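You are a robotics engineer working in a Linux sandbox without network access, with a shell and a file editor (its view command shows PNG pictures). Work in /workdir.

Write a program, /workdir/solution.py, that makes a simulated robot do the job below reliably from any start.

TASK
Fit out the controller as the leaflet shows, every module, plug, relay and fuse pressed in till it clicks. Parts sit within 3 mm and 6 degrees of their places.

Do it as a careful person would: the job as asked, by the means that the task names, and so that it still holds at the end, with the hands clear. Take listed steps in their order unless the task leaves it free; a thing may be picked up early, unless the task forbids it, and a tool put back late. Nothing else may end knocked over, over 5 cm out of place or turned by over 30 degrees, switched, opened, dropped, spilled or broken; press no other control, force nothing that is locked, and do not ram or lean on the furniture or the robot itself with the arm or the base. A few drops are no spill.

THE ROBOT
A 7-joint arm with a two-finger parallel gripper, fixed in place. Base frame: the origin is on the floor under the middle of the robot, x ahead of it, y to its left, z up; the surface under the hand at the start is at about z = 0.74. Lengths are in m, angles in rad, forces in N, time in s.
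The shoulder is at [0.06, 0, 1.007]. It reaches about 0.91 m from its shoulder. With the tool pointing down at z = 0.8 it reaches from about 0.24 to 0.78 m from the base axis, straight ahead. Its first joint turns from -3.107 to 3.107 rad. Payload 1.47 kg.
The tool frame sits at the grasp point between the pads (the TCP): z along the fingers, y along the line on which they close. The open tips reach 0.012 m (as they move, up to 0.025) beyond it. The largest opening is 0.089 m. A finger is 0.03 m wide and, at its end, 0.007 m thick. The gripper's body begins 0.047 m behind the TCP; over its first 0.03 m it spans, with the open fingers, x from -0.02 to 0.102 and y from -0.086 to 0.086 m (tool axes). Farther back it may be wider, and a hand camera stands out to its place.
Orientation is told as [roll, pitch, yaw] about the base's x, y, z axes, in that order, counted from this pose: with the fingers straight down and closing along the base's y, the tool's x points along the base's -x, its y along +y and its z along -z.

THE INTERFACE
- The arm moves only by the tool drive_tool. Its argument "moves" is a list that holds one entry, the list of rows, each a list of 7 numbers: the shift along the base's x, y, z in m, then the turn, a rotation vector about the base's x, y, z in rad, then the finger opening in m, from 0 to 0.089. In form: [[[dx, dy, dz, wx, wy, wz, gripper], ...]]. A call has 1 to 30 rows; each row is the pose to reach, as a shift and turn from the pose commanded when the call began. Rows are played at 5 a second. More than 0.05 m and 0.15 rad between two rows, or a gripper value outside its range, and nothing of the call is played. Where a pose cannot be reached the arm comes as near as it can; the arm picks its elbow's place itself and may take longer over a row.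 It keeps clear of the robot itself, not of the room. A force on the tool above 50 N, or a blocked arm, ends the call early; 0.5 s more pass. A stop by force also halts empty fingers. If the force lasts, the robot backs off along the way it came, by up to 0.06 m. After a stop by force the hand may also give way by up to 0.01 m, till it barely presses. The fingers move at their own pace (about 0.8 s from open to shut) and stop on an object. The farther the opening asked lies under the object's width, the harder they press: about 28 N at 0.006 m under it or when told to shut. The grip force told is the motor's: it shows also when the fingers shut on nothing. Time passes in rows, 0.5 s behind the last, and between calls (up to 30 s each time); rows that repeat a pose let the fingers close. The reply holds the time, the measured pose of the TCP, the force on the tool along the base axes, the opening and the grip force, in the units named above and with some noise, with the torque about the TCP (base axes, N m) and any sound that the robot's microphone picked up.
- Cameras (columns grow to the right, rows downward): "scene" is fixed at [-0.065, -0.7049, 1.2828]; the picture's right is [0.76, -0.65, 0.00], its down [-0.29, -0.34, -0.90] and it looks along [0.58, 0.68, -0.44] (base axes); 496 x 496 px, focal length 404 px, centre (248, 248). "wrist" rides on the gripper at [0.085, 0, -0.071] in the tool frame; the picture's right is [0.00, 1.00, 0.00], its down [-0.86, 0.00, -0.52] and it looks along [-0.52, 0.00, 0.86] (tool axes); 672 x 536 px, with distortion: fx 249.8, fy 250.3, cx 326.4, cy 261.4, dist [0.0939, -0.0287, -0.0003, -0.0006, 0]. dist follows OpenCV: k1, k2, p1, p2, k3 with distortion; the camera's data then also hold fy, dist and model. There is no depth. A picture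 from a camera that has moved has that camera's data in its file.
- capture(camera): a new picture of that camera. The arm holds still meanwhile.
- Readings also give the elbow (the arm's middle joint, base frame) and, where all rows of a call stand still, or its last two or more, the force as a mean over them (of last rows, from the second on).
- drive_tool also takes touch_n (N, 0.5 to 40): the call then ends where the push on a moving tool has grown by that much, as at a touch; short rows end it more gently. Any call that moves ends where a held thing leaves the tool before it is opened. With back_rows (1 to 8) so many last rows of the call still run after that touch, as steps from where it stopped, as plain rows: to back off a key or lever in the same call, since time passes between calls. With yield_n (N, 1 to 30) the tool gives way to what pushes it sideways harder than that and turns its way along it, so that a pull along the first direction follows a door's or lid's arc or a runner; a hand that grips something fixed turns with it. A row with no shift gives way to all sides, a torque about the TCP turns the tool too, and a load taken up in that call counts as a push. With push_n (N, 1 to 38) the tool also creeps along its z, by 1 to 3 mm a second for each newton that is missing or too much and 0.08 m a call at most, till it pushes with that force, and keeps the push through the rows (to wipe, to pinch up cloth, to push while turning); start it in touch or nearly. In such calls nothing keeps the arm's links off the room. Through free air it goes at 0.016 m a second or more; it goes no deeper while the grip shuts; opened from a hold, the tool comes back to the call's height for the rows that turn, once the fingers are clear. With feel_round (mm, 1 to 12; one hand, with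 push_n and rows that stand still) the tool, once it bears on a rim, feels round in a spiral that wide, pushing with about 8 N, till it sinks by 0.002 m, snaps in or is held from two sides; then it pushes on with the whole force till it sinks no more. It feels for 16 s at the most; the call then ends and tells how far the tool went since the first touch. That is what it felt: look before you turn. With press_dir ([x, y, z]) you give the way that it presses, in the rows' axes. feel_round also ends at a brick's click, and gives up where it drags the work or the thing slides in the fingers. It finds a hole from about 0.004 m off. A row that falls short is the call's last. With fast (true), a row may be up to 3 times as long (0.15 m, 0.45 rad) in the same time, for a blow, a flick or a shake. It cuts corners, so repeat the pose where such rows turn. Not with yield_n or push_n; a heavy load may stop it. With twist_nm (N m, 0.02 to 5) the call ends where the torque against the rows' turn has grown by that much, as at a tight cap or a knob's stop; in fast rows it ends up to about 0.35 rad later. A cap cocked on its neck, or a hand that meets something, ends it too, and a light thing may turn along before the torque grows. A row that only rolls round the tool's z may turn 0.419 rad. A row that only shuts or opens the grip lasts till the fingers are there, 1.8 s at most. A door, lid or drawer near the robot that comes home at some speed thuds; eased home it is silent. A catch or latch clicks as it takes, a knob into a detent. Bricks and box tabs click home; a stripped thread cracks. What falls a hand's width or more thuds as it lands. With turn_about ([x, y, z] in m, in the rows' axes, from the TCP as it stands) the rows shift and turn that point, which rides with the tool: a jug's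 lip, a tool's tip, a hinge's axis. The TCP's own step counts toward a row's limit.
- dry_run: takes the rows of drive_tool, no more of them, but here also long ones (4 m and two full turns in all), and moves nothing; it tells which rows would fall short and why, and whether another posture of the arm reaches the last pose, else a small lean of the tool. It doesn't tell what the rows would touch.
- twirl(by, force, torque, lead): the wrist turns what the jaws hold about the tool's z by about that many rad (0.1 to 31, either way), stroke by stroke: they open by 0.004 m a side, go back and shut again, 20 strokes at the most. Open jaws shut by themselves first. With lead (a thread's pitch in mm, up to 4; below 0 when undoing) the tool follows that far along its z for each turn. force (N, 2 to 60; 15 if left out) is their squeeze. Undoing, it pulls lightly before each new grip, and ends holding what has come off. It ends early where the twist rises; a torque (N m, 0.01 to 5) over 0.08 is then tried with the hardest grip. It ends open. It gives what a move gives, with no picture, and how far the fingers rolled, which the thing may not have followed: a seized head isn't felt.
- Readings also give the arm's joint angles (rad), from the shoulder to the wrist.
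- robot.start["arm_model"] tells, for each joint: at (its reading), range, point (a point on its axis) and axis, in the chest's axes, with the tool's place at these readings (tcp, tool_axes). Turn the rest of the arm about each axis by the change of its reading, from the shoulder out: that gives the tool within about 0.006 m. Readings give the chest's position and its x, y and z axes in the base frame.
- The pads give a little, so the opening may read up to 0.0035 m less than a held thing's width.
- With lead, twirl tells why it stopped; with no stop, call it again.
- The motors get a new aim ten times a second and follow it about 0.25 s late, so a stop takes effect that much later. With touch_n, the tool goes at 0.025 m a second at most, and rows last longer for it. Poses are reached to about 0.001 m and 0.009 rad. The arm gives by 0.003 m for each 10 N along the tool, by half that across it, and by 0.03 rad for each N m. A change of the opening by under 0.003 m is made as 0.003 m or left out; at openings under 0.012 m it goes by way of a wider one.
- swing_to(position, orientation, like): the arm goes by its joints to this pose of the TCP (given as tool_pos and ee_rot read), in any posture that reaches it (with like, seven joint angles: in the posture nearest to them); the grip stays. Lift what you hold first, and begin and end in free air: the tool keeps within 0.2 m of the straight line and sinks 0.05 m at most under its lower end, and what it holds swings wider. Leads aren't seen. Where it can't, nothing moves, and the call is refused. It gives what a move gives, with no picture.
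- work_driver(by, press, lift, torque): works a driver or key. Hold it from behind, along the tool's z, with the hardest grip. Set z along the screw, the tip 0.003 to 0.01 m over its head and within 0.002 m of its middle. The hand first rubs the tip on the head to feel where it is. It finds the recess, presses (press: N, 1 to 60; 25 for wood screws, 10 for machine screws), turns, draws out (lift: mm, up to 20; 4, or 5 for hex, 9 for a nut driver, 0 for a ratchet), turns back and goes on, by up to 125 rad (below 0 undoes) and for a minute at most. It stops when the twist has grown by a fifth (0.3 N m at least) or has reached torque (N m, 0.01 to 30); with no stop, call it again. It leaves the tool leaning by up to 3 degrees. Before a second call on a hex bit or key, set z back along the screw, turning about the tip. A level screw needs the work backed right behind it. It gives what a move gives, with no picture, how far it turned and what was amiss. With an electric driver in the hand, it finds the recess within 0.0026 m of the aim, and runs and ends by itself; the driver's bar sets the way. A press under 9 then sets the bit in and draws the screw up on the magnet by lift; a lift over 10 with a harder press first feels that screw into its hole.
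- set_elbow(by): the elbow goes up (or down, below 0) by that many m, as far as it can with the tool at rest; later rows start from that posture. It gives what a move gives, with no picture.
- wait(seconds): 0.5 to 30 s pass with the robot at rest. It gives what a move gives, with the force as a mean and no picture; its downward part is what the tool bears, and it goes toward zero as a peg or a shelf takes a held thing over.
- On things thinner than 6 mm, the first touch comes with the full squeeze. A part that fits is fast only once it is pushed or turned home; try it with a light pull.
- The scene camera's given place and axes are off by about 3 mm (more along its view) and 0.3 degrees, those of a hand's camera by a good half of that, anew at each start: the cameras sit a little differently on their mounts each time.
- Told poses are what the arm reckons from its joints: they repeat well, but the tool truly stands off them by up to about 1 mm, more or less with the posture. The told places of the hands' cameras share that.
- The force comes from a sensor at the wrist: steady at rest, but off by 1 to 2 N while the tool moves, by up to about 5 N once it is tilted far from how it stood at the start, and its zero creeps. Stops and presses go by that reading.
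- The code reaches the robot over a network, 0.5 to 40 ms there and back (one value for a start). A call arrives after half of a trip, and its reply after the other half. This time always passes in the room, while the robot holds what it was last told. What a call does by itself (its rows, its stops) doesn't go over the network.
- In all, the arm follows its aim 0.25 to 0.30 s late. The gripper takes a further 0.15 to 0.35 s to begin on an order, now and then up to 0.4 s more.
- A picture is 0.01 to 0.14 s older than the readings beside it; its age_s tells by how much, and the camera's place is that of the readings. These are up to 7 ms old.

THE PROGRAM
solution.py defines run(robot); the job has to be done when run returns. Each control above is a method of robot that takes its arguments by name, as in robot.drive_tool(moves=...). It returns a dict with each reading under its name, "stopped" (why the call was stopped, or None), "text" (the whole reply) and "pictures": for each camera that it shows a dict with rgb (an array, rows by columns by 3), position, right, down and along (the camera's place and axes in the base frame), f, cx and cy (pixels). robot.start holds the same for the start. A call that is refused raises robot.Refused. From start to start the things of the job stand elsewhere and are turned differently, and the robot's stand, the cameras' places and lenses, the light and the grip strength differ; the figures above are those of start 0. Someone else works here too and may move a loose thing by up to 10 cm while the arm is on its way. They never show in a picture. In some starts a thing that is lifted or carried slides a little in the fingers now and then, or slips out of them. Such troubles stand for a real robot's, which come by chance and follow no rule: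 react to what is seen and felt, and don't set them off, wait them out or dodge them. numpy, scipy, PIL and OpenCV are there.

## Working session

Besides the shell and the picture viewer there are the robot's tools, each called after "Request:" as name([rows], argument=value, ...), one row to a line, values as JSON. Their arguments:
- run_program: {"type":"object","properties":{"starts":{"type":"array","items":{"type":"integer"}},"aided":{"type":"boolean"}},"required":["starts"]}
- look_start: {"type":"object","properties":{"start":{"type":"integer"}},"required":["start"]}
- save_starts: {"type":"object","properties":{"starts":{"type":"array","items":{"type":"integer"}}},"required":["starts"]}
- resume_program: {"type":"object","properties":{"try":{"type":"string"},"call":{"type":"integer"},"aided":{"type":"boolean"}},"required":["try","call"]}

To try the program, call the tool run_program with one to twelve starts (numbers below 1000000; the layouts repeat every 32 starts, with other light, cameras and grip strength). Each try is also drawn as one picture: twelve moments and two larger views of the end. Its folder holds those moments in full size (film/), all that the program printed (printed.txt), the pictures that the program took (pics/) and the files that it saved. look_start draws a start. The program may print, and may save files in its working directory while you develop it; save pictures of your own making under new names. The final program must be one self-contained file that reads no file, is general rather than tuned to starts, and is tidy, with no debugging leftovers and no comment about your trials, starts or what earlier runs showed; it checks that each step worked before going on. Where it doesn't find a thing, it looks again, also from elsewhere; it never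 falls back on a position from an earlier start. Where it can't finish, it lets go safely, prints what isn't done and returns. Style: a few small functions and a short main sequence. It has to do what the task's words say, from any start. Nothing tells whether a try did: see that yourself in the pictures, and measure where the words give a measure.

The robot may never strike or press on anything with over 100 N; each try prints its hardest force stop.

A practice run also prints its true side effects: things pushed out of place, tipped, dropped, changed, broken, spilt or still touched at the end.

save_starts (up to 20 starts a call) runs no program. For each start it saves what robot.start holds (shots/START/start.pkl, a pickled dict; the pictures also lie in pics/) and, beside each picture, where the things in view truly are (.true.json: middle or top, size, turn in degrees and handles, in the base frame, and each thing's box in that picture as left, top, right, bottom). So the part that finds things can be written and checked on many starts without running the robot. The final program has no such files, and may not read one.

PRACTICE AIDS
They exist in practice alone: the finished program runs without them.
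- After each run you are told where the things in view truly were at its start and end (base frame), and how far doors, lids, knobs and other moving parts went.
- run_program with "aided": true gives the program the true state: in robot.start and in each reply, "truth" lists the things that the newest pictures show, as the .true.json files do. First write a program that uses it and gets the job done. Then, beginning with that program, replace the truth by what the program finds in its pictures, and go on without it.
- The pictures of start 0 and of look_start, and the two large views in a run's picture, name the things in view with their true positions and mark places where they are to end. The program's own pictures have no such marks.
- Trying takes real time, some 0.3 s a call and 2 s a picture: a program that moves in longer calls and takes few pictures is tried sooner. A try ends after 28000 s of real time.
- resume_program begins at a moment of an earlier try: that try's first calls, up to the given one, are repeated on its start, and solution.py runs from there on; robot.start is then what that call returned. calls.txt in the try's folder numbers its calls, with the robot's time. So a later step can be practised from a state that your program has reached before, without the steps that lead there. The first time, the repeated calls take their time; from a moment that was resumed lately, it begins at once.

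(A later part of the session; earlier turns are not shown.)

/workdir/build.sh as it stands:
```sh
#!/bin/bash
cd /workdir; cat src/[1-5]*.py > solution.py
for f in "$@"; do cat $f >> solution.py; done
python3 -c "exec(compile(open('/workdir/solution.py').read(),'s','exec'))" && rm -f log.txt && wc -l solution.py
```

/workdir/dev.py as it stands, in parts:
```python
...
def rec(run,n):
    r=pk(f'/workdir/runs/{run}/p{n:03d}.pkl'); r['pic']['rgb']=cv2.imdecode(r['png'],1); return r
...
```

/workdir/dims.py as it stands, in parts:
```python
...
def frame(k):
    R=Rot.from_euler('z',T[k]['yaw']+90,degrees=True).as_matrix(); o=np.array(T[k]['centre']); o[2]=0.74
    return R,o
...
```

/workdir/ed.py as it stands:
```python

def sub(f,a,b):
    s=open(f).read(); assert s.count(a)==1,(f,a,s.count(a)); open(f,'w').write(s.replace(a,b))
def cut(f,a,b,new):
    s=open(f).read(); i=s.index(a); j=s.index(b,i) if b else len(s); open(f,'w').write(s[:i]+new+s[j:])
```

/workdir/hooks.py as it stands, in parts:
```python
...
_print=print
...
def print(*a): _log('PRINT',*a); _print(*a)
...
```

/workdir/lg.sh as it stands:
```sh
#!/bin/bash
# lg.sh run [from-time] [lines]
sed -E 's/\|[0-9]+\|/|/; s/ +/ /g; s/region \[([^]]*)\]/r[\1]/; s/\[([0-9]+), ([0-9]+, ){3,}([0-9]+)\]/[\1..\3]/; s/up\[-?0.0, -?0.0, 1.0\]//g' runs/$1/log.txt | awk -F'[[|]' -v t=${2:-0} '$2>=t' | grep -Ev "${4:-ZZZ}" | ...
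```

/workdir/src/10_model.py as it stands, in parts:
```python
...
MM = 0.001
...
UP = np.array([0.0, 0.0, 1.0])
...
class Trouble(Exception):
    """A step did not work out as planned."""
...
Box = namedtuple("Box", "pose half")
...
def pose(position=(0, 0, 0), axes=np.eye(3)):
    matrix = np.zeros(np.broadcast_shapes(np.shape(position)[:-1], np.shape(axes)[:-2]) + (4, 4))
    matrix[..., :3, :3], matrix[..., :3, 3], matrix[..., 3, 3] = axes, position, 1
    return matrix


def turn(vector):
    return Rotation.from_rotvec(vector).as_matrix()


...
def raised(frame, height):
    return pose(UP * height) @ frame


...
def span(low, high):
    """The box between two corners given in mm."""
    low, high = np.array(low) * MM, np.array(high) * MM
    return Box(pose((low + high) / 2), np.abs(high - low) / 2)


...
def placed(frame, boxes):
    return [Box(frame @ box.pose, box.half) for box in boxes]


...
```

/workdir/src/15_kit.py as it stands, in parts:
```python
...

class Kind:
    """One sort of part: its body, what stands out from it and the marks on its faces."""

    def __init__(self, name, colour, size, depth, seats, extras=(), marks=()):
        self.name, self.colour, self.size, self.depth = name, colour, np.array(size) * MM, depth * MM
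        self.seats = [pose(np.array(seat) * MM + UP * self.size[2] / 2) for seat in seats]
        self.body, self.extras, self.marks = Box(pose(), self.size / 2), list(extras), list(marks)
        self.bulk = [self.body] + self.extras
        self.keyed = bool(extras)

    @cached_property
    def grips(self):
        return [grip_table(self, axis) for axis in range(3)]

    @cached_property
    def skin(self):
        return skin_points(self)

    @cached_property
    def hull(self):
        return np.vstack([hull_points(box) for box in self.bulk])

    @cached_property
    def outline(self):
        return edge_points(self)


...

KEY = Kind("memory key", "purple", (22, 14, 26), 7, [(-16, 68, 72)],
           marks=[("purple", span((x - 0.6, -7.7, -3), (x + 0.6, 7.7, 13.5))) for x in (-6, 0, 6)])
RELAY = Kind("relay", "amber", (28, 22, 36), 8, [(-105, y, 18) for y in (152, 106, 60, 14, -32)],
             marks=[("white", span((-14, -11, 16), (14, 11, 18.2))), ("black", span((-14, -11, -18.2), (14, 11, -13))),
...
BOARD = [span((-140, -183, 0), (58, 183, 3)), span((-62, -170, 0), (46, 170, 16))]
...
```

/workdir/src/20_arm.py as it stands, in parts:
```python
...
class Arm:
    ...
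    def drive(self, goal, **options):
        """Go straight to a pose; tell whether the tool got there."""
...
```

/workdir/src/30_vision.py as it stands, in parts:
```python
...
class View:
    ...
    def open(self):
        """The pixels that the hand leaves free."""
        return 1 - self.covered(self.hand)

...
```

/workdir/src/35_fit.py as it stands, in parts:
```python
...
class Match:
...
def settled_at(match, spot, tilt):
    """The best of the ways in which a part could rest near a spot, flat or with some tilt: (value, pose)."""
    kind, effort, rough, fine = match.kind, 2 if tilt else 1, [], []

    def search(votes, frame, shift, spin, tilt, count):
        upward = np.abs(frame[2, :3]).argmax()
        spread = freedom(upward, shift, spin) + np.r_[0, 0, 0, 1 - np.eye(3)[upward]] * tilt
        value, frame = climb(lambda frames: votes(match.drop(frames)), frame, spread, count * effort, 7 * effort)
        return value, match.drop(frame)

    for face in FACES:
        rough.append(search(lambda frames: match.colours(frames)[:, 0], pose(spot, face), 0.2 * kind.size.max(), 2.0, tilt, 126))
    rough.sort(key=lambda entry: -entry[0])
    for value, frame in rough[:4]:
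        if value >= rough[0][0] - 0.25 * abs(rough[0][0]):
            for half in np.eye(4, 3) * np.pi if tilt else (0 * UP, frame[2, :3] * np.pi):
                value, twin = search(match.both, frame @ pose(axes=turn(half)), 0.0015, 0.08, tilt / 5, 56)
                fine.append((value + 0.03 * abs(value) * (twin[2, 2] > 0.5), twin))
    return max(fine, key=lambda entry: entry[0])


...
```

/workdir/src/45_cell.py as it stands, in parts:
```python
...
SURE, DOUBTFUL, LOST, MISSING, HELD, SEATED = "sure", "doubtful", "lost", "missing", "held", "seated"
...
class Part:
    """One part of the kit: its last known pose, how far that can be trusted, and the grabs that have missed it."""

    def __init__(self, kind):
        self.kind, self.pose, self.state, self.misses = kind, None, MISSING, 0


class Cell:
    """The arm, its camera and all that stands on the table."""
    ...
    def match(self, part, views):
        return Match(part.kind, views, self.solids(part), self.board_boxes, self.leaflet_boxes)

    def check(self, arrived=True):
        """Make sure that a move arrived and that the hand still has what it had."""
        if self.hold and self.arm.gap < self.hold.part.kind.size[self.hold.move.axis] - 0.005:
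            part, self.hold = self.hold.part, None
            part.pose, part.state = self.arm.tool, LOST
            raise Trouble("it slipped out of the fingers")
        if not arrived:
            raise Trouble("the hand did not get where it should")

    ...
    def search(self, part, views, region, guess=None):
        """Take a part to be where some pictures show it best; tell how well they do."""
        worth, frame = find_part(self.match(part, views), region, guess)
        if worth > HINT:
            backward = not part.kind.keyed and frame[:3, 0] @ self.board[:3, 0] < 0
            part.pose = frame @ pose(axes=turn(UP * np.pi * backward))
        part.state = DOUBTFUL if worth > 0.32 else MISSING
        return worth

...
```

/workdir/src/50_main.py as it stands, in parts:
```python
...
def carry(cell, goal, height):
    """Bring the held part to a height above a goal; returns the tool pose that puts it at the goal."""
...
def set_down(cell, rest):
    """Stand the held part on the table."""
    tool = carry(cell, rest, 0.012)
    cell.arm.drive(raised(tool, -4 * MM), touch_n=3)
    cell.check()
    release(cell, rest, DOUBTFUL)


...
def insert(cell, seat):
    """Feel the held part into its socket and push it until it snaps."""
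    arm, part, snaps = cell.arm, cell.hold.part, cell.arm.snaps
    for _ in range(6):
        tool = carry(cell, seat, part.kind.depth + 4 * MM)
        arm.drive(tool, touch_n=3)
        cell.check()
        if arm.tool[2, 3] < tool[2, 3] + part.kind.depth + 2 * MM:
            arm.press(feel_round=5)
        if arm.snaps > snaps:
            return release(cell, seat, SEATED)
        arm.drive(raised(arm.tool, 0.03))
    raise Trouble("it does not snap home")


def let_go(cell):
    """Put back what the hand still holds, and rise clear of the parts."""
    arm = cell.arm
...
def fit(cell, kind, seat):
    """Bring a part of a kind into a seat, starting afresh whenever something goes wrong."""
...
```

```bash
cd /workdir && export OMP_NUM_THREADS=1 OPENBLAS_NUM_THREADS=1 && python3 - <<'E'
from ed import *
sub('src/15_kit.py','''        self.keyed = bool(extras)
''','''        self.keyed = bool(extras)
        self.twins = HALF_TURNS[:1 if extras else 2 if marks else 4]
''')
sub('src/15_kit.py','''KEY = Kind("memory key", "purple", (22, 14, 26), 7, [(-16, 68, 72)],
           marks=[("purple", span((x - 0.6, -7.7, -3), (x + 0.6, 7.7, 13.5))) for x in (-6, 0, 6)])
''','''KEY = Kind("memory key", "purple", (22, 14, 26), 7, [(-16, 68, 72)])
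''')
sub('src/15_kit.py','''class Kind:
    """One sort of part: its body, what stands out from it and the marks on its faces."""
''','''HALF_TURNS = pose(axes=turn(np.eye(4, 3)[::-1] * np.pi))


class Kind:
    """One sort of part: its body, what stands out from it, its marks, and the half turns that leave it alike."""
''')
sub('src/35_fit.py','''            for half in np.eye(4, 3) * np.pi if tilt else (0 * UP, frame[2, :3] * np.pi):
                value, twin = search(match.both, frame @ pose(axes=turn(half)), 0.0015, 0.08, tilt / 5, 56)
''','''            for half in HALF_TURNS if tilt else (pose(), pose(axes=turn(frame[2, :3] * np.pi))):
                value, twin = search(match.both, frame @ half, 0.0015, 0.08, tilt / 5, 56)
''')
sub('src/45_cell.py','''            backward = not part.kind.keyed and frame[:3, 0] @ self.board[:3, 0] < 0
            part.pose = frame @ pose(axes=turn(UP * np.pi * backward))
''','''            expected = self.board if guess is None else guess
            part.pose = max(frame @ part.kind.twins, key=lambda twin: (twin * expected).sum(0)[:3] @ (1, 0, 3))
''')
sub('src/45_cell.py','''    """One part of the kit: its last known pose, how far that can be trusted, and the grabs that have missed it."""

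    def __init__(self, kind):
        self.kind, self.pose, self.state, self.misses = kind, None, MISSING, 0
''','''    """One part of the kit: its last known pose, how far that can be trusted, and how it has fared."""

    def __init__(self, kind):
        self.kind, self.pose, self.state, self.misses, self.fallen = kind, None, MISSING, 0, False
''')
sub('src/45_cell.py','''            part.pose, part.state = self.arm.tool, LOST
''','''            part.pose, part.state, part.fallen = self.arm.tool, LOST, True
''')
sub('src/50_main.py','''    for _ in range(6):
        tool = carry(cell, seat, part.kind.depth + 4 * MM)
        arm.drive(tool, touch_n=3)
        cell.check()
        if arm.tool[2, 3] < tool[2, 3] + part.kind.depth + 2 * MM:
''','''    for allowance in np.linspace(2, 4.5, 6) * MM:
        tool = carry(cell, seat, part.kind.depth + 4 * MM)
        arm.drive(tool, touch_n=3)
        cell.check()
        if arm.tool[2, 3] < tool[2, 3] + part.kind.depth + allowance:
''')
sub('src/50_main.py','''        arm.drive(raised(arm.tool, 0.03))
    raise Trouble("it does not snap home")
''','''        arm.drive(raised(arm.tool, 0.03))
    set_down(cell, part.pose)
    if part.kind is KEY and part.fallen:  # The key looks the same upside down.
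        part.pose = part.pose @ HALF_TURNS[2]
    raise Trouble("it does not snap home")
''')
E
cat > mkexp.py <<'E'
# mkexp.py run n body : experiment that restores the cell from picture n
import sys
from dev import *
run,n=sys.argv[1],int(sys.argv[2]); r=rec(run,n); L=lambda a:None if a is None else np.round(a,6).tolist()
print(f'''
def restore(robot):
    cell=Cell(robot); cell.eye.mount=np.array({L(r['mount'])}); cell.eye.table=np.float32({L(r['table'])}); cell.eye.to_tool=np.array({L(r['to_tool'])})
    cell.board=np.array({L(r['board'])}); cell.board_boxes=placed(cell.board,BOARD)
    cell.leaflet_boxes=[Box(np.array(a),np.array(b)) for a,b in {[(L(a),L(b)) for a,b in r['leaflet']]}]
    for p,(P,s) in zip(cell.parts,{[(L(P),s) for _,P,s in r['parts']]}):
        p.pose=None if P is None else np.array(P); p.state={{x:x for x in (SURE,DOUBTFUL,LOST,MISSING,HELD,SEATED)}}[s]
    return cell
''')
E
python3 mkexp.py 022_start36 65 > exp10.py; cat >> exp10.py <<'E'
def run(robot):
    cell=restore(robot); key=[p for p in cell.parts if p.kind is KEY][0]
    key.pose=key.pose@HALF_TURNS[2]; key.fallen=True
    _print(fit(cell,KEY,cell.board@KEY.seats[0]))
E
./build.sh hooks.py exp10.py; python3 -c "
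from dev import *
print(HALF_TURNS[:,:3,:3].diagonal(axis1=1,axis2=2))"
```

```text
1453 solution.py
[[ 1.  1.  1.]
 [-1. -1.  1.]
 [-1.  1. -1.]
 [ 1. -1. -1.]]
```

Request:
resume_program(try="022_start36", call=352, aided=true)

```text
start 36: the program ran to its end; ended at 791 s after 153 calls; force stops 0; side effects: none; picture: runs/023_start36/film.png
truly, at the start (base frame, m): grey power module middle [0.793, 0.293, 0.771], turned -68.0 degrees; orange supply plug middle [0.552, -0.305, 0.753], turned -112.0 degrees; black processor module middle [0.744, -0.268, 0.771], turned -93.0 degrees; purple memory key middle [0.516, 0.345, 0.753], turned -117.0 degrees; blue input module middle [0.68, 0.3, 0.771], turned -113.0 degrees; blue terminal plug middle [0.512, 0.292, 0.753], turned -66.0 degrees; red output module middle [0.71, -0.469, 0.771], turned -63.0 degrees; red terminal plug middle [0.465, -0.314, 0.753], turned -59.0 degrees; yellow analogue module middle [0.764, -0.37, 0.771], turned -56.0 degrees; yellow terminal plug middle [0.616, -0.324, 0.753], turned -65.0 degrees; green bus module middle [0.676, 0.213, 0.771], turned -78.0 degrees; green terminal plug middle [0.506, 0.201, 0.753], turned -64.0 degrees; plug-in relay middle [0.404, 0.392, 0.758], turned -77.0 degrees; plug-in relay middle [0.446, -0.163, 0.758], turned -79.0 degrees; plug-in relay middle [0.409, 0.321, 0.758], turned -45.0 degrees; plug-in relay middle [0.599, -0.231, 0.758], turned -112.0 degrees
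truly, at the end (base frame, m): grey power module middle [0.646, 0.116, 0.787], turned -90.0 degrees; orange supply plug middle [0.628, 0.116, 0.825], turned -90.0 degrees; black processor module middle [0.645, 0.048, 0.787], turned -90.0 degrees; purple memory key middle [0.628, 0.048, 0.825], turned 90.0 degrees; blue input module middle [0.646, -0.01, 0.787], turned -90.0 degrees; blue terminal plug middle [0.512, 0.292, 0.753], turned -66.0 degrees; red output module middle [0.646, -0.062, 0.787], turned -90.0 degrees; red terminal plug middle [0.465, -0.314, 0.753], turned -59.0 degrees; yellow analogue module middle [0.646, -0.114, 0.787], turned -90.0 degrees; yellow terminal plug middle [0.616, -0.324, 0.753], turned -65.0 degrees; green bus module middle [0.646, -0.166, 0.787], turned -90.0 degrees; green terminal plug middle [0.506, 0.201, 0.753], turned -64.0 degrees; plug-in relay middle [0.404, 0.392, 0.758], turned -77.0 degrees; plug-in relay middle [0.446, -0.163, 0.758], turned -79.0 degrees; plug-in relay middle [0.409, 0.321, 0.758], turned -45.0 degrees; plug-in relay middle [0.599, -0.231, 0.758], turned -112.0 degrees
memory key: it does not snap home
True
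```

```bash
cd /workdir && ./lg.sh 023_start36 0 70 | cut -c1-170
```

```text
[541|p0] reply ['taken']
[541|p0] MOVE memory key seat from [ 379.4 -459.7 752.7] yaw-172  axis 1 lean 0 twist 2.0 tip [ 4. 0. -2.]
[546|p1] refine memory key [0.75, 0.78] moved [-0.3 -0.1 -0.3] 
[552|p2] held (array([-0. , 0.1, 0. ]), [0.62, 0.38], ' ERR[-0.9 0.3 -0.6] dyaw-180 tilt180')
[552|p2] gripped 0.0141 28.0
[558|p3] slide 1.0 [-0.1 0. -0.3] [ 0. -0.5 -0. ] ERR[-0.8 -0.6 -1.2] dyaw180 tilt180
[560|p3] drive fell short [0.8 0.2 0.4] [ 0.1 0. -0.1] [ 0.6 0.5 -0.5] stopped in row 2: th
[579|p3] press {'feel_round': 5} snaps 0 went [ 0.8 2.3 -0.4] [-1.9 -0.8 2.2]
[582|p4] slide 1.0 [0.1 0. 0.2] [-0. 0.3 0. ] ERR[ 0.3 -0.6 -0.8] dyaw180 tilt180
[584|p4] drive fell short [-0.2 -0.3 7.6] [ 0.1 -0.3 -0. ] [-0.6 0.2 0.9] stopped in row 1: th
[588|p4] press {'feel_round': 5} snaps 0 went [ 1.1 1.3 -7.6] [-0.2 -0.2 0.6]
[591|p5] slide 1.0 [0.3 0. 0.2] [ 0. -0. -0.] ERR[ 0.6 -0.6 -0.3] dyaw180 tilt180
[594|p5] drive fell short [0.9 0. 1.7] [ 0.1 -0.2 0. ] [ 0.2 0.5 -0.6] stopped in row 2: th
[602|p5] press {'feel_round': 5} snaps 0 went [-1.4 -0.1 -1.3] [-0.4 0.2 0.1]
[605|p6] slide 1.0 [0.1 0. 0.1] [ 0. -0.3 -0. ] ERR[ 0.3 -1.1 -0.2] dyaw-180 tilt180
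[626|p6] press {'feel_round': 5} snaps 0 went [0.6 2.8 0. ] [ 1.1 -2.1 2.1]
[629|p7] slide 1.0 [0.1 0. 0.1] [-0. 0.1 0. ] ERR[ 0.3 -0.9 -0.5] dyaw180 tilt179
[632|p7] drive fell short [0.3 0.1 8. ] [0.2 0.1 0. ] [-0.2 0.1 0.5] stopped in row 2: th
[636|p7] press {'feel_round': 5} snaps 0 went [ 1. 0.1 -8.2] [-0.2 -0.1 0.2]
[639|p8] slide 1.0 [0.1 0. 0.1] [ 0. -0.1 -0. ] ERR[ 0.2 -1.3 -0.7] dyaw180 tilt180
[642|p8] drive fell short [0.7 0.3 0.8] [ 0.2 -0.5 -0.2] [ 0.3 0.4 -0.2] stopped in row 2: th
[650|p8] press {'feel_round': 5} snaps 0 went [-1.4 -0.2 -0.5] [0.5 0.2 0. ]
[657|p9] slide 1.0 [-0.4 0. -0.2] [ 0. -0.6 -0. ] ERR[-0.9 -0.5 -0.8] dyaw-180 tilt179
[659|p9] drive fell short [-0.6 -0.1 3.7] [ 0. -0. 0.1] [0. 1. 0.1] stopped in row 2: th
[661|p9] PRINT memory key: it does not snap home
[662|p9] EXAMINE memory key doubtful
[675|p12] find memory key [10, 11, 12] r[0.379, -0.46, 0.045] 0.68 [ 378.7 -460.3 753. ] yaw8  ERR[-0.3 -0.3 0. ] dyaw-1 tilt180
[675|p12] refine memory key [0.62, 0.75] moved [ 0. -0. -0.3] ERR[-0.2 -0.3 -0.3] dyaw-1 tilt180 
[675|p12] MOVE memory key to [ 400. -440. 747.] yaw-48 up[0.0, 1.0, 0.0] from [ 378.8 -460.3 752.7] yaw8 up[-0.0, 0.0, -1.0] axis 0 lean 30 twist 0.4 tip [0. 8.9 0.5]
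[682|p13] refine memory key [0.81, 0.84] moved [ 0. 0.4 -0.4] ERR[-0.2 0.1 -0.7] dyaw-0 tilt180 
[688|p14] held (array([-0.8, 1.4, -0. ]), [-0.2, 0.54], ' ERR[-1. 1.5 -0.7] dyaw-0 tilt180')
[688|p14] gripped 0.0219 27.9
[694|p15] slide 1.0 [-0. 0.2 -0.1] [-0. 0.8 0. ] ERR[-1.9 -0.8 -1. ] dyaw-101 tilt90
[698|p15] drive fell short [ 0.5 -0.3 3.4] [-0. -0.2 -0.2] [-0.5 0.4 1.8] stopped in row 2: th
[701|p15] EXAMINE memory key doubtful
[714|p18] find memory key [16, 17, 18] r[0.4, -0.44, 0.048] 0.79 [ 400.3 -440.1 747. ] yaw132 up[0.0, 1.0, 0.0] ERR[-0.7 -1.1 0. ] dyaw-0 tilt90
[714|p18] refine memory key [0.8, 0.77] moved [ 0. -0. 0.] ERR[-0.7 -1.1 0. ] dyaw180 tilt90 
[714|p18] MOVE memory key to [380. 0. 753.] yaw0  from [ 400.3 -440.1 747. ] yaw-48 up[-0.0, 1.0, -0.0] axis 0 lean 60 twist -2.0 tip [ 0. 7.9 -2.3]
[719|p19] refine memory key [0.84, 0.73] moved [0.2 0.6 0.1] ERR[-0.4 -0.4 0.2] dyaw180 tilt90 
[725|p20] held (array([ 0.1, -0.9, -0. ]), [0.69, 0.53], ' ERR[-0.3 -1.3 0.2] dyaw-93 tilt90')
[725|p20] gripped 0.0219 27.4
[732|p21] slide 1.0 [-0. -1. -0.3] [-0. 0.8 0. ] ERR[ 0.1 -1.3 0.3] dyaw180 tilt0
[734|p21] drive fell short [-0.6 0.1 4.1] [ 0. 0. -0.] [-2.6 0.7 1.2] stopped in row 2: th
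[737|p21] EXAMINE memory key doubtful
[753|p24] find memory key [22, 23, 24] r[0.38, -0.0, 0.045] 0.64 [379.2 0.1 753. ] yaw180  ERR[-0.8 0.1 0. ] dyaw-0 tilt0
[753|p24] refine memory key [0.6, 0.68] moved [-0.1 -0. -0. ] ERR[-0.9 0.1 -0. ] dyaw180 tilt0 
[753|p24] MOVE memory key seat from [379.1 0.1 753. ] yaw-0  axis 1 lean 0 twist 0.0 tip [ 4. 0. -2.]
[760|p25] refine memory key [0.59, 0.76] moved [ 0.2 -0.2 -0.2] ERR[-0.7 -0.2 -0.2] dyaw-179 tilt0 
[765|p26] held (array([ 0. , -0.8, 0. ]), [0.18, 0.35], ' ERR[-0.7 -1. -0.2] dyaw-180 tilt0')
[765|p26] gripped 0.0141 27.5
[769|p27] slide 1.0 [-0.6 -0. -0.7] [-0. 0.4 0. ] ERR[-1. -1.1 -1. ] dyaw-180 tilt0
[772|p27] drive fell short [-0.5 -0.1 7.1] [ 0.2 -0.1 0.2] [-0.6 1.1 1. ] stopped in row 2: th
[780|p27] press {'feel_round': 5} snaps 1 went [ 0.7 0.8 -8. ] [-0.3 0.4 0.4]
[787|p27] drive fell short [0.2 0.1 2.9] [-0.1 -0. 0.2] [-0.7 0.4 0.5] stopped in row 2: th
[790|p27] press {'slant': 0.42} snaps 0 went [-0.2 -0.5 0. ] [-0.2 -0.2 4.3]
```

```bash
cd /workdir && python3 - <<'E'
import glob,re
for f in sorted(glob.glob('runs/*/log.txt')):
    name=None; last=None
    for l in open(f):
        m=re.search(r'MOVE (.*?) (seat|to)',l)
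        if m: name=m.group(1)
        m=re.search(r' slide .*dyaw(-?\d+) tilt(\d+)',l)
        if m: last=(int(m.group(1)),int(m.group(2)))
        m=re.search(r"feel_round.*snaps (\d)",l)
        if m and last and abs(last[0])>150 and 'fuse' not in str(name): print(f[5:16],name,last,m.group(1))
E
grep -h "slipped" runs/*/printed.txt | sort | uniq -c
```

```text
017_start9/ supply plug (-180, 0) 1
017_start9/ red plug (-180, 0) 1
017_start9/ relay (-180, 0) 1
022_start36 memory key (180, 0) 1
023_start36 memory key (180, 180) 0
023_start36 memory key (180, 180) 0
023_start36 memory key (180, 180) 0
023_start36 memory key (-180, 180) 0
023_start36 memory key (180, 179) 0
023_start36 memory key (180, 180) 0
023_start36 memory key (-180, 0) 1
      1 1 A fuse it slipped out of the fingers
      1 2 A fuse it slipped out of the fingers
      3 2 A fuse: it slipped out of the fingers
      1 4 A fuse it slipped out of the fingers
      1 analogue module it slipped out of the fingers
      2 analogue module: it slipped out of the fingers
      1 blue plug it slipped out of the fingers
      1 bus module it slipped out of the fingers
      1 bus module: it slipped out of the fingers
      2 green plug it slipped out of the fingers
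      1 input module: it slipped out of the fingers
      1 memory key it slipped out of the fingers
      2 output module it slipped out of the fingers
      4 output module: it slipped out of the fingers
      1 power module it slipped out of the fingers
      1 power module: it slipped out of the fingers
      1 processor module it slipped out of the fingers
      1 processor module: it slipped out of the fingers
      2 red plug it slipped out of the fingers
      7 relay it slipped out of the fingers
      1 supply plug it slipped out of the fingers
      2 yellow plug it slipped out of the fingers
      1 yellow plug: it slipped out of the fingers
```

```bash
cd /workdir && ./build.sh hooks.py; rm -rf runs/*/pics
```

```text
1440 solution.py
```

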